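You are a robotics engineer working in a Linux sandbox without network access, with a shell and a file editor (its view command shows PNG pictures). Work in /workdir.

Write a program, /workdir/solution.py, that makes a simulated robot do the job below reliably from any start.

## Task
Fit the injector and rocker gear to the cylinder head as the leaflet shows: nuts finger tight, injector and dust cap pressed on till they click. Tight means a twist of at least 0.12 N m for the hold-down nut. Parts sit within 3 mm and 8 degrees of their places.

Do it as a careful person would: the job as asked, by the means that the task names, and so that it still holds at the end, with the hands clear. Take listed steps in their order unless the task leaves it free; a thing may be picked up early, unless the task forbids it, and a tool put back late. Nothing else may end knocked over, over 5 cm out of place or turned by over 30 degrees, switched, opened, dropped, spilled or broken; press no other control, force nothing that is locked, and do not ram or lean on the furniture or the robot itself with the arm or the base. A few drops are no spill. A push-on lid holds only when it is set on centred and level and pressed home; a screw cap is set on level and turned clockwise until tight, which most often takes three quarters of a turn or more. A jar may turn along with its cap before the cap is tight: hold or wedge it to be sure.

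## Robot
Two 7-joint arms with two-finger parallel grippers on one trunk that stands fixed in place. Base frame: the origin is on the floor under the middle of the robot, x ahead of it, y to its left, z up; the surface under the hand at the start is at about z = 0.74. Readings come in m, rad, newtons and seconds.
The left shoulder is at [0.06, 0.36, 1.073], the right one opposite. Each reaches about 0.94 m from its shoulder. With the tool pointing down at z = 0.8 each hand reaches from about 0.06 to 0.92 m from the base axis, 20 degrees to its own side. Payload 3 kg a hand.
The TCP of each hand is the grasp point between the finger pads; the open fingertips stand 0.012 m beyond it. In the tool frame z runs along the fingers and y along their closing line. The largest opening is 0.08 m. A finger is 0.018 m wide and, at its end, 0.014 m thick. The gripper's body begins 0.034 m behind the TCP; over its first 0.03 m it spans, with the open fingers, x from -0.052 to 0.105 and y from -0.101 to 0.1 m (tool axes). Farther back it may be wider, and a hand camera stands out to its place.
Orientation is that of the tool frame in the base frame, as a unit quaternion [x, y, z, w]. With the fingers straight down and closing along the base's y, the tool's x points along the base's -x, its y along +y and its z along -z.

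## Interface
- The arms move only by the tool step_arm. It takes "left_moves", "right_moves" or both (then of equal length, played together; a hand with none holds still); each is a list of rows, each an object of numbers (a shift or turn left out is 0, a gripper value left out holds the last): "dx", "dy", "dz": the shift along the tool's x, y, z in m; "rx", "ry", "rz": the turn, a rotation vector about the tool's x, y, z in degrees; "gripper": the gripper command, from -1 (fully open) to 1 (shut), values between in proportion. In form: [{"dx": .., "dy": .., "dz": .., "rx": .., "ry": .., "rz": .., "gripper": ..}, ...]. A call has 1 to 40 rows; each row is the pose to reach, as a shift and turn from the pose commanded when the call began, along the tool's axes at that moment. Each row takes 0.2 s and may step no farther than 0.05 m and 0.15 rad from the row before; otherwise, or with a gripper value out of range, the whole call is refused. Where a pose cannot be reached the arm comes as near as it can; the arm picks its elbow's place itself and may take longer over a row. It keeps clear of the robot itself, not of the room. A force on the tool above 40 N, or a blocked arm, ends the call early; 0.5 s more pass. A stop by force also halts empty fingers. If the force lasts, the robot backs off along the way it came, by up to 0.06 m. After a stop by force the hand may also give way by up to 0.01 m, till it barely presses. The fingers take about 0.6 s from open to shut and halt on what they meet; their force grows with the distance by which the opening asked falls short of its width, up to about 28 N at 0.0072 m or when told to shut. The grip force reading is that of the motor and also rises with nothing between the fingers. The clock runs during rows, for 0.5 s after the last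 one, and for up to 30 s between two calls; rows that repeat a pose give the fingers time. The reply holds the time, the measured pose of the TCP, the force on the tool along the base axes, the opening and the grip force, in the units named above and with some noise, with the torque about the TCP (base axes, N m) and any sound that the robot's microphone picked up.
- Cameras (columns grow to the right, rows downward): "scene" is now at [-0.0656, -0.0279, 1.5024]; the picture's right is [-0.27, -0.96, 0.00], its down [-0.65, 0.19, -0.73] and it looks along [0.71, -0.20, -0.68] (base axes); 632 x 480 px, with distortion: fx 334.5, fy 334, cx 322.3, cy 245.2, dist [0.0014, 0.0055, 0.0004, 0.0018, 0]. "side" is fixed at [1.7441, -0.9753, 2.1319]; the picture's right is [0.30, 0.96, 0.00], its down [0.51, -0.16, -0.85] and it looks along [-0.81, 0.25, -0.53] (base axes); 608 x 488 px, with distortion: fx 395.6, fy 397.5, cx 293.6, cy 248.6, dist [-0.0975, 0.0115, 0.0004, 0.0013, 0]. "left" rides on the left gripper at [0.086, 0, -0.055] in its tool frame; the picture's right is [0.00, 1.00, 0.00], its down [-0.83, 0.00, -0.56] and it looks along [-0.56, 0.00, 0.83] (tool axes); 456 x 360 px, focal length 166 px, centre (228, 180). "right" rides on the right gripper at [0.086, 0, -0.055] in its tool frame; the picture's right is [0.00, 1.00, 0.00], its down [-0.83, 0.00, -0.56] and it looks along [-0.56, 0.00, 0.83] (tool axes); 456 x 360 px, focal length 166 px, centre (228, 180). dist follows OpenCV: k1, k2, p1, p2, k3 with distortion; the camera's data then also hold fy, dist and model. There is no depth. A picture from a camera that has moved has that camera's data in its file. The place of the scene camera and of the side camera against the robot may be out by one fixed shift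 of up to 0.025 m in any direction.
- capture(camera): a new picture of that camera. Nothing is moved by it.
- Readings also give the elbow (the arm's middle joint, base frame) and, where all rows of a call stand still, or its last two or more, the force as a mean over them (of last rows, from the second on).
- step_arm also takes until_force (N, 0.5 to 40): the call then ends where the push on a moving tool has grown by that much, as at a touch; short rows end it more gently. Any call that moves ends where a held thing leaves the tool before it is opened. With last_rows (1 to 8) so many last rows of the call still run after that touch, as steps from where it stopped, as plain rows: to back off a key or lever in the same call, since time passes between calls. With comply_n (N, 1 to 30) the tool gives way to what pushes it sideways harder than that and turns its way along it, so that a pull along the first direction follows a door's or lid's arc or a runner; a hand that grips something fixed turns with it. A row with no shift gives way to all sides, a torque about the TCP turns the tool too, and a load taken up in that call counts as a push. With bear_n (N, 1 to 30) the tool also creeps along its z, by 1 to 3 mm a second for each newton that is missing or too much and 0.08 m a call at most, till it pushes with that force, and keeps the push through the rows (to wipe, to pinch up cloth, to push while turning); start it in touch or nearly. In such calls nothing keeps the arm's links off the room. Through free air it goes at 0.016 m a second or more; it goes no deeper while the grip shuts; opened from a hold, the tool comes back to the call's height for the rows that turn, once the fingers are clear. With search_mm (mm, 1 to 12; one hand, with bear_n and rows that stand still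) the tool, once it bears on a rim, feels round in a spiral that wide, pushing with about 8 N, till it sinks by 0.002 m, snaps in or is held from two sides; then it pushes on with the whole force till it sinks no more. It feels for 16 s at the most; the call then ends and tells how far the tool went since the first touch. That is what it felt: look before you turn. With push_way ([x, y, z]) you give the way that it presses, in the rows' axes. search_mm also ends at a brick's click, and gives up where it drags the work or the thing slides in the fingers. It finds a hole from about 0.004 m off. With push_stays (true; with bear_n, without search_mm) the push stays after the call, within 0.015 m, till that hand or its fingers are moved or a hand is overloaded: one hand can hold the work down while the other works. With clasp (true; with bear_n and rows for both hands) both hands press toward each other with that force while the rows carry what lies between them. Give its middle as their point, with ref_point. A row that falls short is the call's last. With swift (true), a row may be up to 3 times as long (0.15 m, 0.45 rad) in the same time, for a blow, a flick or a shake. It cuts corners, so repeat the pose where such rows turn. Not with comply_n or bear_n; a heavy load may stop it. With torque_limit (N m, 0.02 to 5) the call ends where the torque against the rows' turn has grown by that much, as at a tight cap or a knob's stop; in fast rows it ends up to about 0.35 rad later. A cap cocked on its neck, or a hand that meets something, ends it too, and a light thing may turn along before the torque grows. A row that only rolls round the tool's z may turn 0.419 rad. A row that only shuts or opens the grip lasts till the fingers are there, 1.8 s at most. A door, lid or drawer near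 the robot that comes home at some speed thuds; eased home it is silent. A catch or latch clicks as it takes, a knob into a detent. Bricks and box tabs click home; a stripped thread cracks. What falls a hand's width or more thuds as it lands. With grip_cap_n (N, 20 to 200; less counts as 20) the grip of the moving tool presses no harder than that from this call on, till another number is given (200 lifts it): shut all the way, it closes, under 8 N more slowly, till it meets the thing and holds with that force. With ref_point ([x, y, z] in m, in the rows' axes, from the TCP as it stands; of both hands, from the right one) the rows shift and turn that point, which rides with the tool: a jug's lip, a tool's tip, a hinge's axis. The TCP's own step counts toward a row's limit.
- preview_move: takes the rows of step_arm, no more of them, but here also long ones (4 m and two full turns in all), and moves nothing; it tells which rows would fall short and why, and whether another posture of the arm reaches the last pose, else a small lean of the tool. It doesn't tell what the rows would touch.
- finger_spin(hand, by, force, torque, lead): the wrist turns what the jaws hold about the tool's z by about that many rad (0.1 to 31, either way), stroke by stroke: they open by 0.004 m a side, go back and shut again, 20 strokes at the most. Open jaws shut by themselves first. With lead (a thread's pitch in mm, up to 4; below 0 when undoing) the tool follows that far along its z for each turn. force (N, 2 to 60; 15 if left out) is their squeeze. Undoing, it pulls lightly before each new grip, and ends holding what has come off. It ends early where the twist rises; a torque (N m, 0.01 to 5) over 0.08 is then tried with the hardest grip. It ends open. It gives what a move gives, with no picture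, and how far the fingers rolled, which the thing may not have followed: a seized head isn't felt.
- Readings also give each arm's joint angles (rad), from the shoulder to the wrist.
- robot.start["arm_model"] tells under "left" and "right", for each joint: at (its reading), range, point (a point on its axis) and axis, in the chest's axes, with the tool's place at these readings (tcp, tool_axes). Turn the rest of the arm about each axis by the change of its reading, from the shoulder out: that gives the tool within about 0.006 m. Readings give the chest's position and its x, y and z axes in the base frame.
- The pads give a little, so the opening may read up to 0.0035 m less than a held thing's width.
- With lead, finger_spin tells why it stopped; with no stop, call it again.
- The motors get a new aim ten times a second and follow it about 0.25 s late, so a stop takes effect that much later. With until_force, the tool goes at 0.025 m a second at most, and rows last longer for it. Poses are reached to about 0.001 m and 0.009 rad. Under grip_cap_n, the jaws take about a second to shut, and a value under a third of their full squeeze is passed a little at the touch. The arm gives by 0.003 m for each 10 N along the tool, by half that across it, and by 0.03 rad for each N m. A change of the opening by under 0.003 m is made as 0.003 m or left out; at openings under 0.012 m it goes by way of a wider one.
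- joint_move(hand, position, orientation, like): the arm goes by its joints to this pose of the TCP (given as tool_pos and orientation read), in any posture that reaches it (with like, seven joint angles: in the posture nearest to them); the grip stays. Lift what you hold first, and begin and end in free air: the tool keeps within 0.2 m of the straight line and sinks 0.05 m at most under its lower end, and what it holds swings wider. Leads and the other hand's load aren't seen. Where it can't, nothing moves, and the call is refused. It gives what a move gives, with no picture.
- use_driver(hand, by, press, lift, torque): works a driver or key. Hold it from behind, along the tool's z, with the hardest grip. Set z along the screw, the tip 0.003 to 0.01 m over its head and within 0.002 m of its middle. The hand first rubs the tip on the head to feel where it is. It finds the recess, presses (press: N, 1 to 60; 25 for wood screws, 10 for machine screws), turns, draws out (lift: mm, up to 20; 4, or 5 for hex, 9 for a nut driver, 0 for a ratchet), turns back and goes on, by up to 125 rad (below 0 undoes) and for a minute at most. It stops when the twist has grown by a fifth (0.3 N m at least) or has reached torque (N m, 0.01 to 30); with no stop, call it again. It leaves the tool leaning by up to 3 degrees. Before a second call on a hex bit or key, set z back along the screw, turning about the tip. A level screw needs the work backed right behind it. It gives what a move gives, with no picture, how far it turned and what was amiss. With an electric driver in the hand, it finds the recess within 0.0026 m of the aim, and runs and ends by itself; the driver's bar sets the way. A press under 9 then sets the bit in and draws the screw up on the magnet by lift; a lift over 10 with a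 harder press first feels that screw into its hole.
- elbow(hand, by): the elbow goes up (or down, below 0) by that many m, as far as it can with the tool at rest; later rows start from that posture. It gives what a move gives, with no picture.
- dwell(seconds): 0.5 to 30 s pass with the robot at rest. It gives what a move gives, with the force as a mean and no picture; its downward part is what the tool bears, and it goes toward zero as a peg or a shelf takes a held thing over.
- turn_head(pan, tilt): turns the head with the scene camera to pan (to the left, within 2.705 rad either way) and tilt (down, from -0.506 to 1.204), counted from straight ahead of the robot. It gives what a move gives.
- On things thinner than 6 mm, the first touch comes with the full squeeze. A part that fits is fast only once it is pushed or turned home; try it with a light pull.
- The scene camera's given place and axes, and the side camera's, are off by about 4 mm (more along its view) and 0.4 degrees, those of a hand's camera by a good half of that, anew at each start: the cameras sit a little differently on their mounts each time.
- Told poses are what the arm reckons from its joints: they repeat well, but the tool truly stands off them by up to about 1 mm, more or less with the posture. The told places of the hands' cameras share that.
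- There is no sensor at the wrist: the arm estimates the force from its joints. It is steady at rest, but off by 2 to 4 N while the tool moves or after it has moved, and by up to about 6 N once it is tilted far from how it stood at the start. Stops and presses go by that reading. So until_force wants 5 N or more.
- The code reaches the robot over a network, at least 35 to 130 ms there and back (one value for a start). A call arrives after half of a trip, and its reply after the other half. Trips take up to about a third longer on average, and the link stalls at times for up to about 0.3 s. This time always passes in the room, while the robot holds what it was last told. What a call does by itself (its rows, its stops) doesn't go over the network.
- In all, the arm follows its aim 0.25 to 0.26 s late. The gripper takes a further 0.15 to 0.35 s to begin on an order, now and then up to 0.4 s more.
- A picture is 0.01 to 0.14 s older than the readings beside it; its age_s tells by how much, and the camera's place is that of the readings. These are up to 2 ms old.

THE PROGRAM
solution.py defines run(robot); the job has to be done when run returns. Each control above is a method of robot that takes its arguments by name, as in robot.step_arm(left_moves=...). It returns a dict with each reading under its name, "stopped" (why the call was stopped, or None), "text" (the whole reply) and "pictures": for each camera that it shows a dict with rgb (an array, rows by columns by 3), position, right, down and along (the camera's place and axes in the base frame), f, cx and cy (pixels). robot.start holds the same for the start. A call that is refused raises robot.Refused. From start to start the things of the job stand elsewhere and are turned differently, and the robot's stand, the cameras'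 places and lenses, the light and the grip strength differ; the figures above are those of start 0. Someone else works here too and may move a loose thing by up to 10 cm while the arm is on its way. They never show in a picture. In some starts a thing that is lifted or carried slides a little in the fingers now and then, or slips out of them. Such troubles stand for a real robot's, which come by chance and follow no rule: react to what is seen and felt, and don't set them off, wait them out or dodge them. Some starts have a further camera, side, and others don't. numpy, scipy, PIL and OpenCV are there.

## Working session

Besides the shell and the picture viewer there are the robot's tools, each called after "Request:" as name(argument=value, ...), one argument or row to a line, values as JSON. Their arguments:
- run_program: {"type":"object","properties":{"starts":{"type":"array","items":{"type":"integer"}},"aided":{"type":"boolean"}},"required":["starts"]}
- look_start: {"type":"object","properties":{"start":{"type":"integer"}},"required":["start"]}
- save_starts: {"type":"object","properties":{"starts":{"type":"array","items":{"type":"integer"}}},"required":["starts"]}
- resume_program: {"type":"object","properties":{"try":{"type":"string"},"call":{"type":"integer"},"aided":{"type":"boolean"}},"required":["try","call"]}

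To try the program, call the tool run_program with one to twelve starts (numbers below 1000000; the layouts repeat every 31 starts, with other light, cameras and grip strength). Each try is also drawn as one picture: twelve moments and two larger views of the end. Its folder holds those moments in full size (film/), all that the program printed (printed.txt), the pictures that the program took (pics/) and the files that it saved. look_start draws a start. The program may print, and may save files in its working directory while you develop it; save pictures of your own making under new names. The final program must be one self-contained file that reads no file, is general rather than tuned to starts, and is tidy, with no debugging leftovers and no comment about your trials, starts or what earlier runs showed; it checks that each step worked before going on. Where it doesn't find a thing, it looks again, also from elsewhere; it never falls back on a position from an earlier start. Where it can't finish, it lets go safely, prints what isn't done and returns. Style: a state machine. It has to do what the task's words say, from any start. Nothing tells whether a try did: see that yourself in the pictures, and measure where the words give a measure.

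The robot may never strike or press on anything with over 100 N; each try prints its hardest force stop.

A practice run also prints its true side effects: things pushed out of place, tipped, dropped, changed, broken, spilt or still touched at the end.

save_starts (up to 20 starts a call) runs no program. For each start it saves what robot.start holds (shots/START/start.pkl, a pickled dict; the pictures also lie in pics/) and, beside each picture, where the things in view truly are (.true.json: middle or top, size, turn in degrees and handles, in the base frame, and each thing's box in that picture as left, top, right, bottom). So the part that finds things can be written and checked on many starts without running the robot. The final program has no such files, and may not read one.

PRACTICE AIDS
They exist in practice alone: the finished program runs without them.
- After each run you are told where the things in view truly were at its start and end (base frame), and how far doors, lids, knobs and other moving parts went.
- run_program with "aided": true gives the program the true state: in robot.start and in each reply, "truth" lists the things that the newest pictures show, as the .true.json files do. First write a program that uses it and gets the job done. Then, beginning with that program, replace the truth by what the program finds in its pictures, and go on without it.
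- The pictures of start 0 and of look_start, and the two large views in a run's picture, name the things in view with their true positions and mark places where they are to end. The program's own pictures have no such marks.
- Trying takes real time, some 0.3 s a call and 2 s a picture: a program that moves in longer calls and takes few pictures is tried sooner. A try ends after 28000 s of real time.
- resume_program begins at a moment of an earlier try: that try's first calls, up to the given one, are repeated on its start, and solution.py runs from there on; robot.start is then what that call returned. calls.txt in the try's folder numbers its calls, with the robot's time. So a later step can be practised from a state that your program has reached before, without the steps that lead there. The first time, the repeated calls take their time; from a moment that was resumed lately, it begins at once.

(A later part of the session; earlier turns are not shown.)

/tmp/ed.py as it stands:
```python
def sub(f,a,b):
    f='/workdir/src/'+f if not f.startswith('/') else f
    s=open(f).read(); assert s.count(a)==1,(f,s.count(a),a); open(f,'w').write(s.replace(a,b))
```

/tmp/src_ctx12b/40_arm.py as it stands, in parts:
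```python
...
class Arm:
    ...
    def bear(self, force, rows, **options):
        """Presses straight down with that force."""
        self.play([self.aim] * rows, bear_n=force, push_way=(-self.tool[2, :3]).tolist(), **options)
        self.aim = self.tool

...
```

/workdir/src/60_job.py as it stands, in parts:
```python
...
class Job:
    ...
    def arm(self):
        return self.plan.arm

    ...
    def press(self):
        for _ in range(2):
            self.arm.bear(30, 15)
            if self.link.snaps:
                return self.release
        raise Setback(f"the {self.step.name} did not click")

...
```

```bash
cd /workdir; cat src/60_job.py
```

```text
# ---------------------------------------------------------------- the job

SURVEY_SPOTS = {"left": ((0.47, 0.36), (0.76, 0.36), (0.76, 0.12), (0.47, 0.12)),
                "right": ((0.47, -0.62), (0.76, -0.62), (0.76, -0.38), (0.47, -0.38), (0.47, -0.13), (0.76, -0.13))}
SURE, FAIR, FAINT = 0.75, 0.55, 0.4  # the certainty of a fit
MOST_SETBACKS, MOST_PICKS = 14, 16  # for each step
MOST_HITCHES = 3  # for each grip, and on the way to rest
STILL = (0.25 * MM, 0.4 * MM, 0.3 * MM, 0.005, 0.03, 0.02)  # the ways in which a part moves in the fingers
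SLID = (0.25 * MM, 0.5 * MM, 2 * MM, 0.02, 0.1, 0.02)
SHIFTED = (2 * MM, 0.5 * MM, 0.5 * MM, 0.02, 0.1, 0.02)
TURNED = (1.5 * MM, 0.5 * MM, 2 * MM, 0.02, 0.1, 0.06)


class Job:
    """A state machine: each state is a method that returns the next one, or raises a Setback.

    While a part is in a hand, held is its pose in the tool's frame; local is the head's pose as last seen.
    Shunned are the tool poses of the picks tried for this step, barren the points where a pick found nothing."""

    def __init__(self, robot):
        self.link = Link(robot)
        self.arms = [Arm(self.link, name) for name in ("left", "right")]
        self.bench = Bench()
        self.views, self.shunned, self.barren, self.stranded = [], [], [], []
        self.surveys = self.setbacks = self.hitches = 0
        self.plan = self.held = self.local = None
        self.rolled, self.tight, self.touched = 0.0, False, False

    def run(self):
        state = self.survey
        while state:
            try:
                state = state()
            except (Setback, ValueError, cv2.error) as setback:
                print(f"Setback: {setback}.")
                state = self.after_setback(state, getattr(setback, "resume", None))
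        if self.bench.steps:
            print("Not done:", ", ".join(step.name for step in self.bench.steps))

    def after_setback(self, state, resume):
        self.setbacks += 1
        if state in (self.give_up, self.finish):
            return self.finish if self.setbacks < MOST_HITCHES else None
        if self.setbacks > MOST_SETBACKS:
            return self.give_up
        return resume or (state if state in (self.tighten, self.release, self.check) else self.recover)

    @property
    def step(self):
        return self.bench.steps[0]

    @property
    def arm(self):
        return self.plan.arm

    @property
    def part(self):
        return self.plan.part

    # Getting about

    def travel(self, arm, goal, opening=None):
        """Takes one arm to the goal, once the other is out of its way."""
        for other in self.arms:
            if other.is_stuck():
                other.unwind()
            if other is not arm and not other.is_at(other.rest, 0.03):
                self.fly(other, other.rest)
        if arm.is_wound_up() and gap(arm.aim, goal) > 0.1:
            self.fly(arm, arm.aloft)
            arm.raise_elbow(0)
            arm.unwind()
        self.fly(arm, goal, opening)

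    def fly(self, arm, goal, opening=None):
        if self.held is not None and arm is self.arm:
            relief, load = self.bench.airspace(self.part), carry(self.held, self.part.kind.skin)
        else:
            relief, load = self.bench.airspace(), NO_LOAD
        arm.move(*route(arm, goal, relief, max(opening or 0, arm.opening), load), opening=opening)

    def look_from(self, arm, tool, opening=WIDEST):
        """A view from that pose, or from one near it that is free and in easy reach."""
        relief, outward, options = self.bench.airspace(), unit((tool[:3, 3] - arm.shoulder) * (1, 1, 0)), []
        for distance, turn in itertools.product(np.arange(-0.4, 0.2, 0.01), (0, 0.25, -0.25)):
            free = nudged(tool, np.r_[distance * outward, turn * UP])
            free = raised(free, max(relief.shortfall(arm, free, opening, NO_LOAD), 0))
            options.append((max(arm.strain(free), 5) + 30 * abs(distance) + 4 * abs(turn), free))
        cost, free = min(options, key=by_cost)
        if cost == np.inf:
            raise Setback(f"the {arm.name} arm has no place to look from")
        self.travel(arm, free, opening)
        return arm.look()

    def close_views(self, point, radius, bodies, arms):
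        """Views of all about the point from two sides, by the arm that is best placed for them."""
        relief, bodies = self.bench.airspace(), nearby(bodies, point, 0.25)
        options = [(*vantages(arm, point, radius, relief, bodies), arm) for arm in arms]
        _, tools, arm = min(options, key=lambda option: option[0] + 2 * option[2].is_at(option[2].rest, 0.03))
        return [self.look_from(arm, tool) for tool in tools]

    # Finding things

    def survey(self):
        """Looks over the whole table, each time from other sides."""
        heading = (0, 40, -40)[self.surveys % 3] * DEG
        self.surveys += 1
        self.views = [self.look_from(arm, shift(x, y, TABLE + 0.31) @ spin(z=heading) @ DOWN)
                      for arm in self.arms for x, y in SURVEY_SPOTS[arm.name]]
        calibrated = all(arm.head is not None for arm in self.arms)
        if not calibrated:
            self.bench.find_head(self.views)
        if not calibrated or self.step.kind is INJECTOR:
            self.bench.find_fixtures(self.views)
        return self.find_parts if calibrated else self.calibrate

    def calibrate(self):
        """Learns from views of the head how each camera sits on its hand."""
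        centre = carry(self.bench.head, (0.01, 0, 0))
        for arm in self.arms[::-1]:
            bearing = np.arctan2(*(centre - arm.shoulder)[1::-1])
            for turn, lean, height in ((85, 0, 0.27), (0, 0, 0.26), (0, -25, 0.3), (-85, 0, 0.27), (-140, 0, 0.33)):
                tool = pose(centre + height * UP) @ spin(z=bearing + arm.side * turn * DEG) @ spin(y=lean * DEG) @ DOWN
                self.views.append(self.look_from(arm, tool @ shift(x=0.04 * bool(lean))))
            head, support = calibrated_head(self.bench.head, [view for view in self.views if view.mount is arm.mount])
            if support < 0.25:
                raise Setback(f"the {arm.name} camera does not see the head clearly")
            arm.head, arm.clarity = head, support
        self.bench.head = self.arms[1].head
        self.bench.find_fixtures(self.views)
        return self.find_parts

    def find_parts(self):
        """Follows up the leads in the survey, until each part that is needed has been seen close up."""
        bench = self.bench
        if INJECTOR in bench.missing():
            standing = Part(INJECTOR, raised(bench.fixtures[TUBE], 12 * MM))
            fit = Scene(self.views, standing.middle, bench.bodies()).follow(standing)
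            if fit.certainty > (FAIR if self.touched else FAINT):
                bench.add(standing)
        for kinds in LOOKALIKES:
            if bench.missing() & set(kinds):
                self.follow_up(bench.leads(self.views, kinds, self.odds_of_fall(kinds)), kinds)
        if not bench.missing():
            self.surveys = 0
        elif self.surveys < 3:
            return self.survey
        elif self.step.kind not in [part.kind for part in bench.parts]:
            self.setbacks += 3
            raise Setback(f"no {self.step.kind.name} was found")
        return self.choose

    def follow_up(self, points, kinds):
        """Examines the points in turn. Doubtful finds count only if no better ones turn up, survey after survey."""
        bench, finds = self.bench, []
        for point in points:
            if not bench.is_taken(point):
                finds.append(self.examine(point, kinds))
                if finds[-1][0] > SURE:
                    bench.add(finds[-1][1])
            if not bench.missing() & set(kinds):
                return
        least = np.interp(self.surveys, (0, 1, 2, 3), (FAIR, 0.58, FAIR, 0.47))
        for certainty, part in sorted(finds, key=by_cost, reverse=True):
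            if certainty > least and all(np.linalg.norm(part.middle - point) > 0.015 for point in self.barren):
                bench.add(part)

    def examine(self, point, kinds):
        """Looks closely at a point, once more if in doubt. Tells how certain it is of a part there, and the part."""
        bench, radius, best = self.bench, max(kind.size.max() for kind in kinds) / 2, (0, None)
        for _ in range(2):
            views = self.close_views(point, radius, bench.bodies(), self.arms)
            if not views:
                break
            kind, fit = Scene(views, point, bench.bodies()).recognise(kinds, self.odds_of_fall(kinds))
            if kind not in bench.missing():
                break
            part = Part(kind, fit.frame)
            best = max(best, (fit.certainty, part), key=by_cost)
            if not FAINT < fit.certainty < SURE or np.linalg.norm(part.middle - point) < 5 * MM:
                break
            point = part.middle
        return best

    def odds_of_fall(self, kinds):
        """How readily such a part is taken to have fallen over."""
        if kinds[0].is_small or (self.touched and self.step.kind in kinds):
            return 0.9
        return 0.5 * (self.surveys > 1)

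    def find_again(self):
        """Forgets where the planned part was, and looks for it on whatever lies below that place."""
        bench, kind, point = self.bench, self.part.kind, self.part.middle
        bench.parts = [part for part in bench.parts if part is not self.part]
        point[2] = min(point[2], Relief(bench.bodies()).heights(point[None], 3)[0] + kind.size[2] / 2)
        if np.linalg.norm(point[:2] - bench.fixtures[TUBE][:2, 3]) > 0.025:  # the survey sees what is in the tube
            self.follow_up([point], lookalikes(kind))
        return self.survey if kind in bench.missing() else self.choose

    # Picking a part up

    def choose(self):
        """Chooses the part, the arm and the grip for the next step."""
        if not self.bench.steps:
            return self.finish
        if len(self.shunned) >= MOST_PICKS:
            raise Setback(f"the {self.step.name} was tried too often", self.give_up)
        parts = [part for part in self.bench.parts if part.kind is self.step.kind]
        if not parts:
            return self.survey
        plan = self.plan_for_injector(*parts) if self.step.kind is INJECTOR else self.plan_for(parts)
        if not plan:
            self.bench.parts = [part for part in self.bench.parts if part not in parts]
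            self.setbacks += 3
            raise Setback(f"no {self.step.kind.name} can be gripped where it lies")
        self.plan = plan
        return self.inspect

    def plan_for(self, parts, arms=None):
        plan = None
        for part in parts:
            planner = Planner(arms or self.arms, part, self.step, Relief(self.bench.bodies(part)), self.shunned)
            plan = planner.best(plan.cost if plan else Planner.DEAREST) or plan
        return plan

    def plan_for_injector(self, injector):
        """Notes the parts that no hand could reach, and prefers an arm that can push them out with the injector."""
        rakes = self.rakes()
        self.stranded = 2 * [rake.part for rake in rakes]  # twice, since one may be in the way of another

        def cost_of(plan):
            return plan.cost + 50 * sum(not rake.find_path(plan.arm, inverse(plan.grip.tool)) for rake in rakes)
        return min(filter(None, (self.plan_for([injector], [arm]) for arm in self.arms)), key=cost_of, default=None)

    def rakes(self):
        """A rake for each part that no hand could reach when its turn comes."""
        bench = self.bench
        far = [part for part in bench.parts if part.middle[0] > bench.head[0, 3] + 0.1 and part.kind is not INJECTOR]
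        return [rake for rake in (Rake(self.arms, bench, part) for part in far) if rake.is_needed()]

    def inspect(self):
        """Checks from just above it that the part lies as it did."""
        arm, part, plan = self.arm, self.part, self.plan
        self.shunned.append(plan.pick)
        views = [self.look_from(arm, plan.hover @ shift(-0.05, 0, -0.05), plan.opening)]
        self.travel(arm, plan.hover, plan.opening)
        views.append(arm.look())
        fit = Scene(views, part.middle, self.bench.bodies(part)).follow(part)
        if fit.certainty < (FAIR if lean_of(part.frame) < 1 else FAINT) or gap(fit.frame, part.frame) > 6 * MM:
            raise Setback(f"the {part.kind.name} does not lie as it did", self.find_again)
        planned, part.frame = plan.pick, fit.frame
        if not is_near(planned, plan.pick, 1.5 * MM, 3 * DEG):
            if Relief(self.bench.bodies(part)).crowding(arm, raised(plan.pick, 0.5 * MM), plan.opening) == np.inf:
                raise Setback(f"the fingers have too little room at the {part.kind.name}", self.choose)
        return self.pick

    def pick(self):
        arm, part, plan = self.arm, self.part, self.plan
        self.touched, self.hitches = True, 0
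        arm.settle(plan.hover)
        if not arm.feel(plan.pick, 12):
            raise Setback(f"the fingers met something on their way to the {part.kind.name}", self.find_again)
        plan.origin = plan.pick @ inverse(plan.grip.tool)
        self.held = plan.gripped = inverse(arm.tool) @ plan.origin
        arm.grip(0)
        if arm.opening < 2 * MM:
            self.barren.append(part.middle)
        self.check_grip()
        lift = 0.1 * part.frame[:3, 2] if part.in_tube else (0.13 if part.kind is INJECTOR else 0.03) * UP
        arm.move(pose(lift) @ arm.aim, step=0.015)
        self.see_held(arm.look())
        return self.carry_on()

    def carry_on(self):
        """The state that follows once the part is in the hand."""
        if not self.plan.to_seat:
            return self.set_down
        return self.push_out if self.stranded else self.align

    def is_holding(self):
        if self.held is None:
            return False
        excess = self.arm.opening - self.plan.grip.width
        leeway = 3 * MM if self.plan.to_seat else 6 * MM
        return -1 * MM - leeway < excess < leeway and self.arm.reading("grasp_force") > 8

    def check_grip(self):
        if not self.is_holding():
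            raise Setback(f"the {self.part.kind.name} is not in the fingers")

    def see_held(self, view):
        """Measures how the part sits in the fingers: much as before, unless it has clearly slid or turned in them."""
        self.check_grip()
        kind, grip, frame = self.part.kind, self.plan.grip, view.tool @ self.held
        if hidden(view.tool, carry(frame, kind.skin), 1 * MM, [(HEAD, self.arm.head)]).mean() > 0.25:
            return
        pivot = view.tool @ shift(z=FINGERTIP - grip.depth) @ spin(y=np.arctan2(-view.tool[2, 0], -view.tool[2, 2]))

        def moved(slide=0.0, sway=0.0, twist=0.0):
            return raised(pivot @ spin(0, sway, twist) @ inverse(pivot) @ frame, -slide)

        guesses = [(1.25, STILL, frame), (1.25, STILL, view.tool @ self.plan.gripped), (0.9, SHIFTED, frame)]
        guesses += [(1, SLID, moved(slide, sway)) for slide in (0, 3 * MM) for sway in (0, 0.1, -0.1)]
        if abs(self.arm.opening - grip.width) > 1.2 * MM or not grip.pinch.firm:
            guesses += [(1, TURNED, moved(twist=twist)) for twist in (0, 0.12, -0.12, 0.24, -0.24, 0.4, -0.4)]
        if kind is INJECTOR and lean_of(self.plan.origin) > 1:
            guesses += [(1, TURNED, moved(sway=sway)) for sway in np.arange(-1.6, 1.6, 0.1)]
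        fits = [(odds, Fit(kind.shape, start, [view], spread, (4 if spread is STILL else 6, 4, 3, 2, 1.5), pivot=pivot))
                for odds, spread, start in guesses]
        _, fit = max(fits, key=lambda option: option[0] * option[1].support)
        self.held = inverse(view.tool) @ fit.frame

    def set_down(self):
        """Puts the part on a roomy spot of the table, from where it can be gripped better."""
        self.put_at(self.plan.target)
        return self.find_again

    def put_back(self):
        """Returns a part that will not go on, to grip it afresh."""
        self.put_at(self.plan.origin)
        return self.find_again

    def put_at(self, frame):
        arm, height = self.arm, 0.1 if Part(self.part.kind, frame).in_tube else 15 * MM
        self.travel(arm, raised(frame, height) @ inverse(self.held))
        self.see_held(arm.look())
        arm.feel(raised(frame, 0.5 * MM) @ inverse(self.held))
        self.let_go(8 * MM)

    def let_go(self, spare):
        """Opens the fingers and draws them up and off the part."""
        arm, part = self.arm, self.part
        if self.held is not None:
            part.frame, self.held = arm.tool @ self.held, None
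        arm.grip(max(self.plan.grip.width, arm.opening * (arm.reading("grasp_force") > 8)) + spare)
        top = carry(part.frame, part.kind.shape.corners)[:, 2].max()
        arm.move(withdrawn(arm.aim, top - arm.aim[2, 3] + 0.035), step=0.015)

    def push_out(self):
        """Pushes a stranded part with the injector to where a hand can take it."""
        arm, part = self.arm, self.stranded[0]
        rake = Rake(self.arms, self.bench, part)
        for _ in range(12):
            stroke = rake.next_stroke(arm, self.held)
            if not stroke:
                break
            self.travel(arm, raised(stroke[0], Rake.LIFT))
            self.see_pushed(part, arm.look())
            stroke = rake.next_stroke(arm, self.held)
            if stroke:
                self.travel(arm, raised(stroke[0], Rake.LIFT))
                arm.settle(raised(stroke[0], Rake.LIFT))
                if arm.feel(stroke[0]):
                    arm.feel(stroke[1])
                    part.frame = pose((arm.tool - stroke[0])[:3, 3] * Rake.STROKE / gap(*stroke)) @ part.frame
                arm.move(stroke[0], raised(stroke[0], Rake.LIFT), step=0.015)
                self.see_pushed(part, arm.look())
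        self.stranded.pop(0)
        return self.put_back if not self.stranded and self.is_other_arm_needed() else self.carry_on()

    def is_other_arm_needed(self):
        """Whether a part is still stranded that the other arm could push out."""
        plan = len(self.shunned) < 4 and self.plan_for([self.part], [arm for arm in self.arms if arm is not self.arm])
        return plan and any(rake.find_path(plan.arm, inverse(plan.grip.tool)) for rake in self.rakes())

    def see_pushed(self, part, view):
        self.see_held(view)
        bodies = self.bench.bodies(part) + [(INJECTOR.shape, view.tool @ self.held)]
        kind, fit = Scene([view], part.middle, bodies).recognise((part.kind,), 0, [(part.kind, part.frame, LEVEL, 1)])
        if kind and fit.certainty > FAIR and not self.bench.is_taken(Part(kind, fit.frame).middle, part):
            part.frame = fit.frame

    # Fitting a part

    def tool_at(self, height):
        """The tool's pose that holds the part at that height above its seat."""
        return raised(self.local @ self.plan.target, height) @ inverse(self.held)

    def height(self):
        return (self.arm.tool @ self.held)[2, 3] - (self.local @ self.plan.target)[2, 3]

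    def see_head(self, views, part_frame):
        """Measures where the head stands, as the arm sees it from here."""
        head, step = self.arm.head, self.step
        others = self.bench.bodies(self.part, self.local)[1:] + [(step.kind.shape, part_frame)]
        self.local = Fit(HEAD, head, views, (1.5 * MM, 1.5 * MM, 0.7 * MM, 0.001, 0.001, 0.003), (3, 2, 1.5, 1.5),
                         others, pivot=pose(carry(head, step.seat[:3, 3] + step.entry * UP))).frame

    def align(self):
        """Brings the part just over its seat, and corrects by what the camera sees of both."""
        arm, step = self.arm, self.step
        self.local = arm.head
        self.travel(arm, self.tool_at(step.entry + 12 * MM))
        for _ in range(4):
            view = arm.look()
            self.see_held(view)
            self.see_head([view], view.tool @ self.held)
            goal = self.tool_at(step.entry + 4 * MM)
            aligned = arm.is_at(goal, 1.2 * MM)
            arm.settle(goal)
            if aligned:
                break
        return self.insert

    def insert(self):
        """Lowers the part onto its counterpart, feeling for the hole where it catches."""
        arm, step = self.arm, self.step
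        self.link.snaps = 0
        lowest = step.rest - 2 * MM * (bool(step.finish) or not step.rest)
        for reach in (0, 3, 5):
            if reach:
                arm.bear(10, 3, search_mm=reach)
            arm.feel(raised(arm.aim, min(lowest - self.height(), 0)))
            self.check_grip()
            if self.height() < step.rest + np.clip(step.entry / 8, 2.5 * MM, 6 * MM):
                return {"press": self.press, "tighten": self.run_down, None: self.release}[step.finish]
        raise Setback(f"the {step.name} does not go on")

    def press(self):
        for _ in range(2):
            self.arm.bear(30, 15)
            if self.link.snaps:
                return self.release
        raise Setback(f"the {self.step.name} did not click")

    def run_down(self):
        """Leaves the nut to its stud."""
        self.part.frame = raised(self.local @ self.plan.target, min(self.height(), self.step.rest))
        self.held, self.rolled = None, 0.0
        return self.tighten

    def tighten(self):
        """Turns the nut a few turns at a time, with the tool over its axis, until the twist is there.

        Weak fingers ride over a tight nut's corners, so less twist is asked once it must have run down."""
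        arm, part, lowest = self.arm, self.part, (self.local @ self.plan.target)[2, 3]
        for _ in range(7):
            over_nut = arm.eased(part.frame @ SPINNING.contact) @ inverse(SPINNING.contact) @ SPINNING.tool
            if self.rolled or not arm.is_at(over_nut, 3 * MM):
                if arm.opening < SPINNING.width + 6 * MM:
                    arm.grip(SPINNING.width + 10 * MM)
                arm.settle(over_nut)
            rolled, self.tight = arm.twirl(12, float(np.interp(self.rolled, (40, 60), (0.2, 0.14))))
            self.rolled += rolled
            part.frame[2, 3] = max(part.frame[2, 3] - rolled / (2 * np.pi) * THREAD_PITCH, lowest)
            if self.tight:
                break
        return self.release

    def release(self):
        self.let_go(10 * MM if self.step.kind is NUT else 6 * MM)
        return self.check

    def see_seated(self, views):
        """The fit of the part on its seat or somewhat above it; the seat is the fit's pivot."""
        self.see_head(views, self.local @ self.plan.target)
        seat = self.local @ self.plan.target
        others, spread = self.bench.bodies(self.part, self.local), (0.5 * MM, 0.5 * MM, 3 * MM, 0.02, 0.02, 0.3)
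        starts = [shift(z=height * MM) for height in (0, 4, 8, 14)]
        starts += [shift(z=3 * MM) @ spin(z=turn) for turn in (0.25, -0.25)]
        starts += [shift(along * MM, 0, 5 * MM) for along in (4, -4) if self.part.kind is BRIDGE]
        fits = [Fit(self.part.kind.shape, seat @ start, views, spread, (4, 3, 2, 1.5), others, seat)
                for start in starts]
        return max(fits, key=lambda fit: fit.support * (1.2 if fit is fits[0] else 1))

    def sits_right(self, fit):
        turned = 0 if self.step.finish else abs(yaw_of(inverse(fit.pivot) @ fit.frame))
        is_home = gap(fit.frame, fit.pivot) < 3.5 * MM and max(lean_of(fit.frame), turned) < 6 * DEG
        return fit.certainty > FAINT and (is_home or self.step.finish == "press")

    def check(self):
        """Looks whether the part sits in its place; also from other sides, if in doubt or if no stud guides it."""
        arm, step = self.arm, self.step
        views = [arm.look()]
        fit = self.see_seated(views)
        if step.kind is BRIDGE or not self.sits_right(fit):
            above, opening = arm.aim, arm.opening
            top = carry(fit.pivot, step.kind.shape.middle + step.kind.size * UP / 2)
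            views += self.close_views(top, step.kind.size.max() / 2, self.bench.bodies(self.part), [arm])
            self.travel(arm, above, opening)
            fit = self.see_seated(views)
        if fit.certainty <= FAINT:
            raise Setback(f"the {step.name} is not on the head", self.find_again)
        if not self.sits_right(fit):
            self.part.frame = raised(fit.pivot, (fit.frame - fit.pivot)[2, 3]) if step.finish else fit.frame
            raise Setback(f"the {step.name} does not sit right", self.tighten if step.finish else self.choose)
        if step.finish == "tighten" and not self.tight:
            raise Setback(f"the {step.name} is not tight", self.tighten)
        self.bench.parts.remove(self.part)
        self.bench.seated.append((self.bench.steps.pop(0), self.plan.target))
        self.shunned, self.stranded, self.setbacks, self.touched = [], [], 0, False
        return self.choose

    # Ending, well or otherwise

    def recover(self):
        """Goes on from what is now in the hand."""
        if self.is_holding():
            self.hitches += 1
            return self.carry_on() if self.hitches < MOST_HITCHES else self.put_back
        if self.held is not None:
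            self.let_go(8 * MM)
            return self.find_again
        return self.choose if all(arm.head is not None for arm in self.arms) else self.survey

    def give_up(self):
        """Puts back what is in the hand, or at least lowers it onto whatever is below."""
        self.setbacks = 0
        if self.is_holding():
            with contextlib.suppress(Setback):
                self.put_at(self.plan.origin)
        if self.is_holding():
            self.arm.feel(raised(self.arm.aim, -0.2))
            self.let_go(8 * MM)
        self.held = None
        return self.finish

    def finish(self):
        for arm in self.arms:
            self.travel(arm, arm.rest)


def run(robot):
    Job(robot).run()
```

```bash
cd /workdir; cat src/37_locate.py src/55_bench.py
```

```text
LOOSE = (4 * MM, 4 * MM, 3 * MM, 0.15, 0.15, 0.2)
LEANING = (4 * MM, 4 * MM, 1 * MM, 0.02, 0.02, 0.2)
LEVEL = (4 * MM, 4 * MM, 0.4 * MM, 0.002, 0.002, 0.2)
JOGS = [np.r_[x, y, 0, 0, 0, 0.04 * (-1) ** k] for k, (x, y) in enumerate(circle(3.5 * MM, corners=6))]
JOLTS = [np.r_[0, 0, 0, x, y, 0] for x, y in circle(0.15, corners=6)] + [2 * jog for jog in JOGS]
FLOORS = (TABLE, TABLE + BOARD)
LOOKALIKES = ((INJECTOR,), (PEDESTAL,), (CLAMP,), (LONG_ROCKER, SHORT_ROCKER), (BRIDGE,), (NUT, CAP))


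def lookalikes(kind):
    return next(kinds for kinds in LOOKALIKES if kind in kinds)


def nearby(bodies, point, radius):
    return [(shape, frame) for shape, frame in bodies if shape.distance(carry(inverse(frame), [point]))[0] < radius]


def screens(bodies):
    """The bodies as they hide or mimic loose parts, which may lie on the boards."""
    return [(MARKS.get(shape, shape), frame) for shape, frame in bodies]


def yellow_outline(view, point):
    """The convex outline of the yellow patch that lies nearest to the point in a picture."""
    pixel = view.project(point)
    radius = int(28 * MM * view.focal / np.linalg.norm(view.camera[:3, 3] - point))
    corner = np.round(pixel).astype(int) - radius
    if not view.shows(point[None])[0]:
        return None
    patch = cv2.getRectSubPix(view.smooth, (2 * radius + 1,) * 2, (corner + radius).astype(float))
    tint = np.log((patch[..., 1] + 12) / (patch[..., 2] + 12))
    ground = np.percentile(np.r_[tint[0], tint[-1], tint[:, 0], tint[:, -1]], 75)
    contrast = np.percentile(tint, 97) - ground
    yellow = (tint > ground + max(0.35 * contrast, 0.12)).astype(np.uint8)
    outlines = [cv2.convexHull(contour)[:, 0] + corner
                for contour in cv2.findContours(yellow, cv2.RETR_EXTERNAL, cv2.CHAIN_APPROX_NONE)[0]]
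    outlines = [outline.astype(np.float32) for outline in outlines]
    return min((outline for outline in outlines if cv2.contourArea(outline) > (0.35 * radius) ** 2),
               key=lambda outline: np.linalg.norm(centroid(outline) - pixel), default=None)


def centroid(outline):
    moments = cv2.moments(outline)
    return np.array([moments["m10"], moments["m01"]]) / moments["m00"]


def crossing(lines, height, firmly):
    """The point nearest to the lines of sight, held to about that height."""
    firmness = np.diag([1e-6, 1e-6, firmly]) + sum(np.eye(3) - np.outer(ray, ray) for _, ray in lines)
    return np.linalg.solve(firmness, firmly * height * UP + sum(eye - ray * (ray @ eye) for eye, ray in lines))


def odds_of_cap(views, frame):
    """Less than 1 if the cap's dark hole shows at the other end than it would in this pose."""
    doubt = 0
    for view, side in itertools.product(views, (1, -1)):
        end = frame @ shift(z=(1 + side) * CAP.size[2] / 2)
        facing = side * end[:3, 2] @ unit(view.camera[:3, 3] - end[:3, 3])
        rings = carry(end, [np.c_[circle(radius), np.zeros(32)] for radius in (3 * MM, 7.4 * MM)])
        inner, outer = np.median(view.sample(view.project(rings))[..., 1], axis=1)
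        doubt += side * max(facing - 0.2, 0) * (0.8 - inner / (outer + 1))
    return np.clip(1 - 4 * doubt, 0.5, 1)


def settled(kind, frame, relief, margin=0):
    """The pose in which a part comes to rest if it is let down from the given one."""
    centre = carry(frame, kind.centre)
    points = carry(frame, kind.skin) - centre
    clearances = points[:, 2] - relief.heights(points + centre, margin)
    rest = linprog((1, 0, 0), -np.c_[np.ones(len(points)), points[:, :2]], clearances,
                   bounds=((None, None), (-0.25, 0.25), (-0.25, 0.25))).x
    return pose((*centre[:2], rest[0]), (rest[2], -rest[1], 0)) @ shift(*-centre) @ frame


class Scene:
    """Close views of a place, with what is known to stand about it."""

    def __init__(self, views, point, bodies):
        self.views, self.point, self.bodies, self.screens = views, point, nearby(bodies, point, 0.15), screens(bodies)
        self.ground = Relief([body for body in self.bodies if body[0] in (HEAD, LEAFLET, *BOARDS)], guarded=False)

    def fit(self, kind, frame, spread, reaches):
        return Fit(kind.shape, frame, self.views, spread, reaches, self.bodies)

    def credit(self, kind, fit):
        """The merit of a fit; less if it floats over the ground or sinks into it, none if it is buried."""
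        skin = carry(fit.frame, kind.skin)
        floating, sinking = self.ground.headroom(skin, 3), -self.ground.headroom(skin, -3)
        fault = max(floating, sinking, 1 * MM) - 1 * MM
        odds = (sinking < 15 * MM) * (odds_of_cap(self.views, fit.frame) if kind is CAP else 1)
        return min(fit.merit, fit.merit * odds / (1 + (fault / (3 * MM)) ** 2))

    def at_rest(self, kind, free):
        """The credit and the fit of the part as it would settle, unless the free fit is clearly better."""
        options = [(0.8 * self.credit(kind, free), free)]
        for aside, margin in ((0, 0), (0, -3), (-2 * MM, 0), (2 * MM, 0))[:2 if kind.is_small else 4]:
            frame = settled(kind, free.frame @ shift(y=aside), self.ground, margin)
            rest = self.fit(kind, frame, LEVEL if lean_of(frame) < 0.01 else LEANING, (2.5, 2, 1.5))
            options.append((self.credit(kind, rest), rest))
        return max(options, key=lambda option: option[0])

    def follow(self, part):
        """The fit of a part that is thought to lie as it did."""
        kind, reaches = part.kind, (part.kind.reaches[0] + 2, *part.kind.reaches, 1.5)
        if part.in_tube:
            return self.fit(kind, part.frame, (3 * MM, 3 * MM, 1.5 * MM, 0.02, 0.02, 1e-4), reaches)
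        spread = LEVEL if lean_of(part.frame) < 0.01 else LEANING
        return self.at_rest(kind, self.fit(kind, part.frame, spread, reaches))[1]

    def recognise(self, kinds, fallen, hunches=()):
        """Which of the kinds lies here, and the fit that tells how. Fallen gives the odds of a fall."""
        guesses = (self.small_guesses if kinds[0].is_small else self.large_guesses)(kinds, fallen)
        fits = [(odds, kind, self.fit(kind, frame, spread, kind.reaches))
                for kind, frame, spread, odds in (*guesses, *hunches) if odds]
        rough, best = [], (0, None, None)
        for odds, kind, fit in sorted(fits, key=lambda option: -option[0] * self.credit(*option[1:])):
            if not any(same is kind and is_near(other.frame, fit.frame, 0.7 * MM, 0.03) for _, same, other in rough):
                rough.append((odds, kind, fit))
        standing = [option for option in rough[4:] if lean_of(option[2].frame) < 0.3]
        for odds, kind, fit in rough[:4] + standing[:2]:
            credit, fit = self.at_rest(kind, self.jogged(kind, fit, bool(fallen) and not kind.is_small))
            if credit * odds > best[0]:
                best = (credit * odds, kind, fit)
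        return best[1:]

    def jogged(self, kind, fit, tumbled):
        """The best of a fit and of others that start a little off it, since it may hang on the wrong edges."""
        for _ in range(1 + 3 * tumbled):
            last, middle = fit, pose(carry(fit.frame, kind.shape.middle))
            fits = [self.fit(kind, nudged(middle, jog) @ inverse(middle) @ fit.frame, fit.spread, reaches)
                    for jogs, reaches in ((JOGS, (3, 2)), (JOLTS * tumbled, (7, 4, 2))) for jog in jogs]
            fit = max(fit, *fits, key=functools.partial(self.credit, kind))
            if fit.merit < last.merit + 5:
                break
        return fit

    def small_guesses(self, kinds, fallen):
        """The ways in which a nut or a cap may stand, lie or lean on an edge."""
        outlines = [(view, yellow_outline(view, self.point)) for view in self.views]
        lines = [(view.camera[:3, 3], view.rays(centroid(outline))[0])
                 for view, outline in outlines if outline is not None]
        if not lines:
            return
        middle, headings = crossing(lines, self.point[2], 0.02), range(0, 360, 30)
        at_edge = np.ptp(self.ground.heights(middle + np.c_[circle(10 * MM), np.zeros(32)])) > 3 * MM
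        for kind in kinds:
            leans = [(0, 0, 1.0), (180, 0, fallen / 1.2)] + [(33, heading, float(at_edge)) for heading in headings]
            leans += [(103 if kind is NUT else 90, heading, fallen) for heading in headings]
            for (lean, heading, odds), turn in itertools.product(leans, (0, 20, 40) if kind is NUT else (0,)):
                attitude = spin(z=heading * DEG) @ spin(x=lean * DEG) @ spin(z=turn * DEG) @ shift(*-kind.shape.middle)
                height = middle[2] - self.ground.headroom(middle + carry(attitude, kind.skin) * (0.7, 0.7, 1), 0)
                spread = (*LEANING[:3], *LOOSE[3:]) if lean % 180 else LEVEL
                yield kind, pose(crossing(lines, height, 100)) @ attitude, spread, odds

    def large_guesses(self, kinds, fallen):
        """The ways in which one of the larger parts may lie, by the outlines that show."""
        atlas = Atlas(self.views, self.screens, self.point[:2], (0.05, 0.05), 0.085, 1.5 * MM)
        for rank, attitude in enumerate(kinds[0].attitudes[:None if fallen else 1]):
            frames = [frame for kind in kinds for frame in atlas.outlines(
                kind.shape, kind.headings(attitude, 6 * DEG), 2 if rank else 3, attitude, FLOORS)]
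            for kind, frame in itertools.product(kinds, frames):
                middle = pose(carry(frame, kind.shape.middle))
                starts = [frame] + [middle @ spin(z=np.pi) @ inverse(middle) @ frame] * (attitude is not UPRIGHT)
                for start in starts + [settled(kind, start, self.ground) for start in starts]:
                    yield kind, start, LOOSE, fallen if rank else 1.0


def calibrated_head(head, views):
    """Fits the mount of the camera that took the views, together with the head's pose."""
    mount, results = views[0].mount, []
    for offset in np.vstack([np.zeros(3), 4 * MM * np.eye(3), -4 * MM * np.eye(3)]):
        mount[:] = shift(*offset) @ CAMERA_MOUNT
        fit = Fit(HEAD, head, views, (5 * MM, 5 * MM, 0.5 * MM, 0.001, 0.001, 0.03),
                  (10, 8, 6, 4, 3, 2, 1.5, 1.5), mount_spread=(3 * MM,) * 3 + (0.005,) * 3)
        results.append((fit.support, fit.frame, mount.copy()))
    support, head, mount[:] = max(results, key=lambda result: result[0])
    return head, support


# ---------------------------------------------------------------- what is known of the table

FLAT = (5 * MM, 5 * MM, 0.1 * MM, 0.001, 0.001, 0.05)
HEADINGS = np.arange(-42, 43, 3) * DEG
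TUBE_ON_BOARD = shift(50 * MM, 55 * MM)


class Bench:
    """The head, the fixtures, the loose parts, the parts that are fitted and the steps still to do."""

    def __init__(self):
        self.head, self.fixtures, self.parts, self.seated = None, {}, [], []
        self.steps = list(STEPS)

    def bodies(self, but=None, head=None):
        """All that stands on the table, as shapes with their poses."""
        if self.head is None:
            return []
        head = self.head if head is None else head
        return ([(HEAD, head), *self.fixtures.items()] + [(step.kind.shape, head @ seat) for step, seat in self.seated]
                + [(part.kind.shape, part.frame) for part in self.parts if part is not but])

    def outlook(self, part):
        """The last step that takes such a part, and all else that will stand on the table by then."""
        index = max(index for index, step in enumerate(STEPS) if step.kind is part.kind)
        later = [step.kind for step in STEPS[index + 1:]]
        return STEPS[index], ([(HEAD, self.head), *self.fixtures.items()]
                              + [(step.kind.shape, self.head @ step.seat) for step in STEPS[:index]]
                              + [(other.kind.shape, other.frame) for other in self.parts if other.kind in later])

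    def missing(self):
        """The kinds of part of which too few have been found."""
        known, needed = [part.kind for part in self.parts], [step.kind for step in self.steps]
        return {kind for kind in needed if needed.count(kind) > known.count(kind)}

    def airspace(self, but=None):
        """The relief for moving about, which allows for parts that have not been found yet."""
        unseen = [BOARD + min(kind.size[2], PEDESTAL.size[2]) for kind in self.missing()]
        return Relief(self.bodies(but), TABLE + max(unseen, default=0))

    def is_taken(self, point, but=None):
        """Whether a known part lies at the point."""
        return bool(nearby([(part.kind.shape, part.frame) for part in self.parts if part is not but], point, 3 * MM))

    def add(self, part):
        if part.kind in self.missing() and not self.is_taken(part.middle):
            self.parts.append(part)

    def atlas(self, views, bodies, radius):
        """An atlas of the table about the head, without those bodies."""
        return Atlas(views, bodies, self.head[:2, 3], (0.38, 0.59), radius)

    def find_head(self, views):
        frames = Atlas(views, (), (0.68, -0.13), (0.2, 0.42), 0.16).outlines(HEAD, HEADINGS[::2], 3)
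        fit = max((Fit(HEAD, frame, views, FLAT, (4, 3, 2, 1.5)) for frame in frames), key=lambda fit: fit.support)
        if fit.support < 0.15:
            raise Setback("the cylinder head was not found")
        self.head = fit.frame

    def find_fixtures(self, views):
        """Finds the kit boards, the tube that holds the injector and the leaflet."""
        self.fixtures.clear()
        for shape in (ROCKER_BOARD, INJECTOR_BOARD, LEAFLET):
            if shape is LEAFLET:
                atlas = Atlas(views, self.bodies(), (0.76, self.head[1, 3]), (0.26, 0.59), 0.26)
                frames = atlas.paper_edges(np.ptp(shape.corners[:, 1]), HEADINGS, 6)
            else:
                atlas = self.atlas(views, screens(self.bodies()), 0.16)
                frames = [frame for frame in atlas.outlines(shape, HEADINGS, 3)
                          if all(gap(frame, other) > 0.15 for other in self.fixtures.values())]
            fits = [Fit(shape, frame, views, FLAT, (6, 4, 3, 2, 1.5), self.bodies()) for frame in frames]
            if not fits:
                raise Setback("the kit boards and the leaflet were not all found")
            self.fixtures[shape] = max(fits, key=lambda fit: fit.support).frame
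        self.fixtures[TUBE] = self.fixtures[INJECTOR_BOARD] @ TUBE_ON_BOARD

    def leads(self, views, kinds, fallen):
        """The points where parts of these kinds may stand, the likeliest first; then where they may lie fallen."""
        if kinds[0].is_small:
            bodies = [body for body in self.bodies() if body[0] not in BOARDS]
            yield from self.atlas(views, bodies, 0.02).yellow_spots(8)
            return
        atlas, tried = self.atlas(views, screens(self.bodies()), 0.085), []
        for attitudes, count in ((kinds[0].attitudes[:1], 4), (kinds[0].attitudes[1:] if fallen else (), 2)):
            found = []
            for kind, attitude in itertools.product(self.missing() & set(kinds), attitudes):
                frames = atlas.outlines(kind.shape, kind.headings(attitude, 7.5 * DEG), count, attitude, FLOORS)
                found += [(rank, carry(frame, kind.shape.middle)) for rank, frame in enumerate(frames)]
            for _, point in sorted(found, key=by_cost):
                if all(np.linalg.norm(other - point) > 15 * MM for other in tried):
                    tried.append(point)
                    yield point
```

```bash
cd /workdir; cat src/20_parts.py; cat dev/chaos.py
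```

```text
# ---------------------------------------------------------------- the work

TABLE = 0.74
BOARD = 8 * MM
DOWN = spin(y=np.pi)
UPRIGHT, ON_SIDE, ON_OTHER_SIDE, ON_BACK = (spin(x=roll * DEG) for roll in (0, 90, -90, 180))
ON_END = spin(y=90 * DEG)
TILTS = (0, 20, 32, 90, 108)
VALVES = ((14, 34), (-38, 34), (38, -34), (-14, -34))


def head_shape():
    """The cylinder head; its origin is on the table under the injector bore."""
    solids = [box(-90, 110, -76, 76, 94, 104.2, 17.8), box(-92, 112, -108, 108, 0, 8.5),
              rod(32, 102, 124), box(60, 93, -54, 54, 102, 121),
              rod(24.3, 102, 142.3, -66), rod(9.5, 142.3, 169, -66)]
    hulls = [box(-89, 109, -75, 75, 8, 94, 18)]
    for y in (34, -34):
        solids.append(rod(8.9, 121, 200, 76, y))
    for x, y in VALVES:
        solids += [rod(28.5, 144.7, 147.7, x, y), rod(7.2, 147.7, 157.5, x, y)]
        hulls.append(rod(28, 102, 144.7, x, y, corners=12))
    rims = [rim(18.6, 124), rim(14.5, 104.2, -70, 56), rim(14.5, 104.2, -70, -56)]
    guards = [box(-90, 110, -76, 76, 0, 104), box(-25, 70, -82, 82, 0, 80),
              box(-64, -36, -104, 104, 0, 32), box(56, 84, -104, 104, 0, 32)]
    return Shape(solids, rims, hulls, 2.5 * MM, guards)


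def rocker_shape(length):
    arm = [(-length - 7, 17.1), (-10, 10.7), (-10, 22), (-length - 1, 23.4), (-length - 7, 21.7)]
    tail = [(10, 10.7), (42, 14.8), (42, 20.6), (10, 22)]
    return Shape([box(-11.6, 11.6, -14, 14, 0, 23, 2), rod(17, -16.2, 16.2, 0, 12.4, ALONG_Y),
                  Solid(arm, -7.5, 7.5, ALONG_Y), Solid(tail, -7.5, 7.5, ALONG_Y),
                  rod(8, 6, 30, 35), rod(12.6, 20.6, 26.4, 35), rod(12, 7.5, 11.5, -length)],
                 [rim(10.6, 23), rim(10.6, 0, facing=-1)], [rod(7, 11.5, 18, -length, corners=8)])


def board_shape(half_x, half_y, *solids):
    return Shape([box(-half_x, half_x, -half_y, half_y, 0, 8), *solids], spacing=4 * MM)


def marks_of(board):
    """The label and the rim of a board, which look much like the edges of a part."""
    x, y, _ = board.corners.max(0) / MM
    return Shape([box(-x, 14 - x, -31, 31, 7, 8), box(-x, 1 - x, -y, y, 0, 8), box(x - 1, x, -y, y, 0, 8),
                  box(-x, x, -y, 1 - y, 0, 8), box(-x, x, y - 1, y, 0, 8)], spacing=0.1)


def table_edges():
    """Short strips along the edges of the table, in the head's frame."""
    return ([box(x - 8, x + 8, y, y + 100, -5, 0) for x in (-390, 428) for y in range(-600, 600, 100)]
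            + [box(x, x + 100, y - 11, y + 11, -5, 0) for x in range(-390, 400, 100) for y in (-610, 610)])


class Pinch:
    """A way to hold a part: the point between the pads, the jaws' heading and the part's width.

    A pinch that is not firm serves only to move the part to a better place. One with a roll takes a part that
    has fallen over by so much. The part may be let go at any of the tilts about the jaws, or leant back by topple,
    which turns it over. Twist is the angle from which the shutting jaws still draw the part square."""

    def __init__(self, x, z, width, heading=0.0, cost=0.0, y=0.0, twist=60, firm=True, tilts=(0,), roll=0, topple=0):
        self.frame = shift(x * MM, y * MM, z * MM) @ spin(x=-roll * DEG) @ spin(z=heading * DEG)
        self.width, self.twist, self.roll, self.topple = width * MM, twist * DEG, roll * DEG, topple * DEG
        self.firm, self.tilts, self.tips = firm and not roll, tilts, any(tilts)
        self.cost = cost + 32 * (bool(roll) and not self.tips)


def rocker_pinches(*along_arm):
    return ([Pinch(0, 10, 32.4, twist=0)] + [Pinch(x, 15, 15, cost=0.5 + abs(x) / 25) for x in (25, *along_arm)]
            + [Pinch(0, 10, 35, heading, 3, twist=0, firm=False) for heading in (42, -42)]
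            + [Pinch(0, 12, 23.2, 90, 3, y, twist=0, firm=False, tilts=TILTS) for y in (12.8, -12.8)]
            + [Pinch(x, z, width, 0, abs(x) / 10, y * roll / 90, twist=30, roll=roll) for roll in (90, -90)
               for x, y, z, width in ((0, 6, 11.5, 23), (-25, 2, 16.8, 10.3), (-50, 2, 18.5, 8.3))]
            + [Pinch(x, 16, 15, cost=abs(x) / 25, roll=180) for x in (25, -25, -50)])


class Kind:
    """A sort of part. It looks the same after a turn by period; a period of 0 means round.

    The first of its attitudes is the one in which it is taken from the table, the others are those after a fall."""

    def __init__(self, name, shape, period, pinches, attitudes=(UPRIGHT, ON_SIDE, ON_OTHER_SIDE, ON_BACK)):
        self.name, self.shape, self.period, self.pinches, self.attitudes = name, shape, period, pinches, attitudes
        self.turns = np.array([spin(z=turn) for turn in np.arange(0, 2 * np.pi - 1e-6, period or 15 * DEG)])
        self.skin = shape.skin(4 * MM)
        self.centre = np.average([solid.centre for solid in shape.solids], 0,
                                 [np.ptp(solid.corners, axis=0).prod() for solid in shape.solids])
        self.size = np.ptp(shape.corners, axis=0)
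        self.is_small = self.size.max() < 0.03
        self.reaches = (3, 2) if self.is_small else (6, 4, 3, 2)

    def headings(self, attitude, step):
        return np.arange(0, self.period if attitude is UPRIGHT else 2 * np.pi, step)


class Part:
    """A loose part and where it was last seen."""

    def __init__(self, kind, frame):
        self.kind, self.frame = kind, frame

    @property
    def middle(self):
        return carry(self.frame, self.kind.shape.middle)

    @property
    def in_tube(self):
        return self.kind is INJECTOR and lean_of(self.frame) < 0.5


HEAD = head_shape()
TUBE = Shape([rod(27, 8, 96)])
INJECTOR_BOARD = board_shape(95, 100)
ROCKER_BOARD = board_shape(100, 115, box(-49, -35, 64, 80, 8, 15.5), box(-25, -11, 0, 16, 8, 15.5),
                           rod(8, 8, 18, 45, 72), rod(8, 8, 18, 45, 8))
BOARDS = (INJECTOR_BOARD, ROCKER_BOARD)
MARKS = {HEAD: Shape(table_edges(), hulls=HEAD.solids, spacing=0.1), **{board: marks_of(board) for board in BOARDS}}
LEAFLET = Shape([Solid([(0, 0), (193, 0), (152, 265), (149, 265)], -210, 210, ALONG_Y)], spacing=6 * MM)
INJECTOR = Kind("injector", Shape([rod(7, 0, 15), rod(18, 15, 84.9), rod(26, 84.9, 102.3),
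                                   rod(19.3, 102.3, 146), rod(11.8, 146, 158)]),
                0, [Pinch(0, 125, 19.2, twist=0), Pinch(0, 136, 19.2, cost=1, twist=0)]
                + [Pinch(0, z, 18.5, 90, abs(z - 72) / 12, roll=90) for z in (72, 50, 115)], (ON_SIDE,))
CLAMP = Kind("clamp", Shape([rod(34.8, 0, 11.3), rod(25.8, 0, 11.3, -66), box(-56, -12, -8.5, 8.5, 0.5, 10.5)],
                            [rim(d, z, x, facing=side) for d, x in ((21, 0), (11, -66))
                             for z, side in ((11.3, 1), (0, -1))]),
             2 * np.pi, [Pinch(-35, 7, 17)]
             + [Pinch(x, 7, width, heading, 2, twist=0)
                for x, width in ((0, 34.8), (-66, 25.8)) for heading in range(0, 180, 30)]
             + [Pinch(x, 5.6, width, y=y, roll=90, topple=26) for x, y, width in ((-33, 3, 10), (0, 12, 11.3))],
             (UPRIGHT, ON_SIDE))
NUT = Kind("nut", Shape([rod(19.4, 0, 2.7), rod(17.3, 2.7, 12.6, corners=6)],
                        [rim(10.2, 12.6), rim(10.2, 0, facing=-1)], spacing=MM),
           np.pi / 3, [Pinch(0, 7.5, 15, twist=30, tilts=TILTS), Pinch(0, 3, 19.4, roll=180)]
           + [Pinch(0, z, width, cost=2, twist=30, firm=False, tilts=TILTS) for z, width in ((9, 15), (4, 19.4))])
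BRIDGE = Kind("bridge", Shape([box(-34, 34, -7.5, 7.5, 0, 11.2, 5.5), rod(14, 11.2, 14.2)],
                              [rim(8.5, 0, x, facing=-1) for x in (26, -26)]),
              np.pi, [Pinch(x, 7, 15, cost=abs(x) / 25) for x in (0, 10, -10, 20, -20)]
              + [Pinch(0, 7, 68, 90, 3, twist=0, tilts=TILTS)]
              + [Pinch(x, 5.6, width, cost=abs(x) / 10, roll=roll)
                 for x in (18, -18, 28, -28) for width, roll in ((11.2, 90), (15, 180))],
              (UPRIGHT, ON_SIDE, ON_BACK))
PEDESTAL = Kind("pedestal", Shape([box(-51.3, 51.3, -16.1, 16.1, 0, 38.5), box(-50.2, 50.2, 14.3, 16.5, 38.5, 42.9),
                                   box(-50.2, 50.2, -16.5, -14.3, 38.5, 42.9)],
                                  [rim(10.9, z, x, facing=side) for x in (33.8, -33.8)
                                   for z, side in ((38.5, 1), (0, -1))]),
                np.pi, [Pinch(x, 34, 33, cost=abs(x) / 8) for x in (0, 10, -10, 18, -18)]
                + [Pinch(x, z, width, 0, 2 + abs(x) / 10, y, twist=30, firm=False, tilts=tilts, roll=roll)
                   for x in (20, -20, 34, -34)
                   for y, z, width, tilts, roll in ((0, 24, 33, (0, 20, 90), 0), (6, 21.4, 42.9, (90,), 90))]
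                + [Pinch(x, z, width, 0, abs(x) / 8, y, roll=roll) for x in (0, 18, -18, 34, -34)
                   for y, z, width, roll in ((9, 21.4, 42.9, 90), (0, 8, 33, 180))],
                (UPRIGHT, ON_SIDE, ON_BACK, ON_END))
LONG_ROCKER = Kind("long rocker", rocker_shape(88), 2 * np.pi, rocker_pinches(-25, -50, -75))
SHORT_ROCKER = Kind("short rocker", rocker_shape(64), 2 * np.pi, rocker_pinches(-25, -50))
CAP = Kind("dust cap", Shape([rod(17.5, 0, 14.5)], [rim(12, 0, facing=-1)], spacing=MM),
           0, [Pinch(0, 7.5, 17.5, twist=0, tilts=TILTS), Pinch(0, 7, 17.5, twist=0, roll=180)])


class Step:
    """One picture of the leaflet: a part, its seat on the head and how it is made fast.

    The part meets its counterpart at entry above the seat, and the hand lowers it freely to rest above it.
    The hand may be pitched against the part by so many degrees."""

    def __init__(self, name, kind, seat, entry, rest=0.0, finish=None, heading=0.0, pitch=25):
        self.name, self.kind, self.finish, self.pitch = name, kind, finish, pitch * DEG
        self.seat = shift(*np.array(seat) * MM) @ spin(z=heading)
        self.entry, self.rest = entry * MM, rest * MM


STEPS = (
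    Step("injector", INJECTOR, (0, 0, 40), 84, 2, "press", pitch=50),
    Step("clamp", CLAMP, (0, 0, 142), 56, 4),
    Step("clamp nut", NUT, (-66, 0, 154), 15, 8.5, "tighten", pitch=5),
    Step("left bridge", BRIDGE, (-12, 34, 153), 5),
    Step("right bridge", BRIDGE, (12, -34, 153), 5),
    Step("pedestal", PEDESTAL, (76, 0, 121.5), 79, 6, heading=np.pi / 2),
    Step("long rocker", LONG_ROCKER, (76, 34, 160.5), 40),
    Step("short rocker", SHORT_ROCKER, (76, -34, 160.5), 40),
    Step("left rocker nut", NUT, (76, 34, 184), 16, 8.5, "tighten", pitch=5),
    Step("right rocker nut", NUT, (76, -34, 184), 16, 8.5, "tighten", pitch=5),
    Step("dust cap", CAP, (0, 0, 186), 12, 2, "press"),
)

# ======================= dev only: drops parts on purpose, to exercise the recovery
import random
ODDS = {'injector': 0.6, 'clamp': 0.5, 'nut': 0.35, 'bridge': 0.45, 'pedestal': 0.8, 'long rocker': 0.6, 'short rocker': 0.6, 'dust cap': 0.6}
DECIDED = set(); RNG = [None]
_play = Arm.play
def play(self, poses, opening=None, **options):
    job = JOB[0]
    if job and job.held is not None and self is job.arm and STATE[0] in ('align', 'set_down') and not options and len(poses) > 3 and job.step.name not in DECIDED:
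        DECIDED.add(job.step.name)
        if RNG[0] is None: RNG[0] = random.Random(str(job.link.robot.start['left_tool_pos']) + str(job.link.robot.start['pictures']['left']['rgb'].sum()))
        if RNG[0].random() < ODDS[job.step.kind.name]:
            k = RNG[0].randint(1, min(3 if job.step.kind is INJECTOR else 6, len(poses) - 2))
            _play(self, poses[:k], opening)
            _play(self, poses[k:k + 2], min(job.plan.grip.width + 16 * MM, WIDEST))
            log('  CHAOS dropped', job.step.name, 'at', (self.tool[:3, 3] - job.bench.head[:3, 3]) * 1000)
            raise Setback('dropped on purpose')
    return _play(self, poses, opening, **options)
Arm.play = play
```

```bash
cd /workdir; grep -n -A12 "def bear" src/40_arm.py; python3 - <<'E'
exec(open('/tmp/ed.py').read())
sub('60_job.py', '''    def press(self):
        for _ in range(2):
            self.arm.bear(30, 15)
''', '''    def press(self):
        """Presses the part home, no harder than it takes to make it click."""
        for force in (20, 30, 30):
            self.arm.bear(force, 15)
''')
E
./build.sh dev/wrap.py
```

```text
229:    def bear(self, force, rows, **options):
230-        """Presses straight down with that force."""
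231-        self.play([self.aim] * rows, bear_n=force, push_way=(-self.tool[2, :3]).tolist(), **options)
232-        self.aim = self.tool
233-
234-    def twirl(self, angle, twist):
235-        """Turns a nut on by that angle. Tells how far the fingers rolled, and whether they met that twist."""
236-        reply = self.link.call("finger_spin", hand=self.name, by=angle, force=15, torque=twist, lead=THREAD_PITCH / MM)
237-        self.aim = self.tool
238-        if self.reading("joint angles")[6] > 1.9:  # the wrist is at the end of its roll
239-            self.play([self.aim @ spin(z=-turn) for turn in np.arange(0.15, 2.7, 0.14)])
240-            self.raise_elbow()
241-        return reply.get("fingers rolled", 0), "torque asked" in str(reply["stopped"])
2309 solution.py
```

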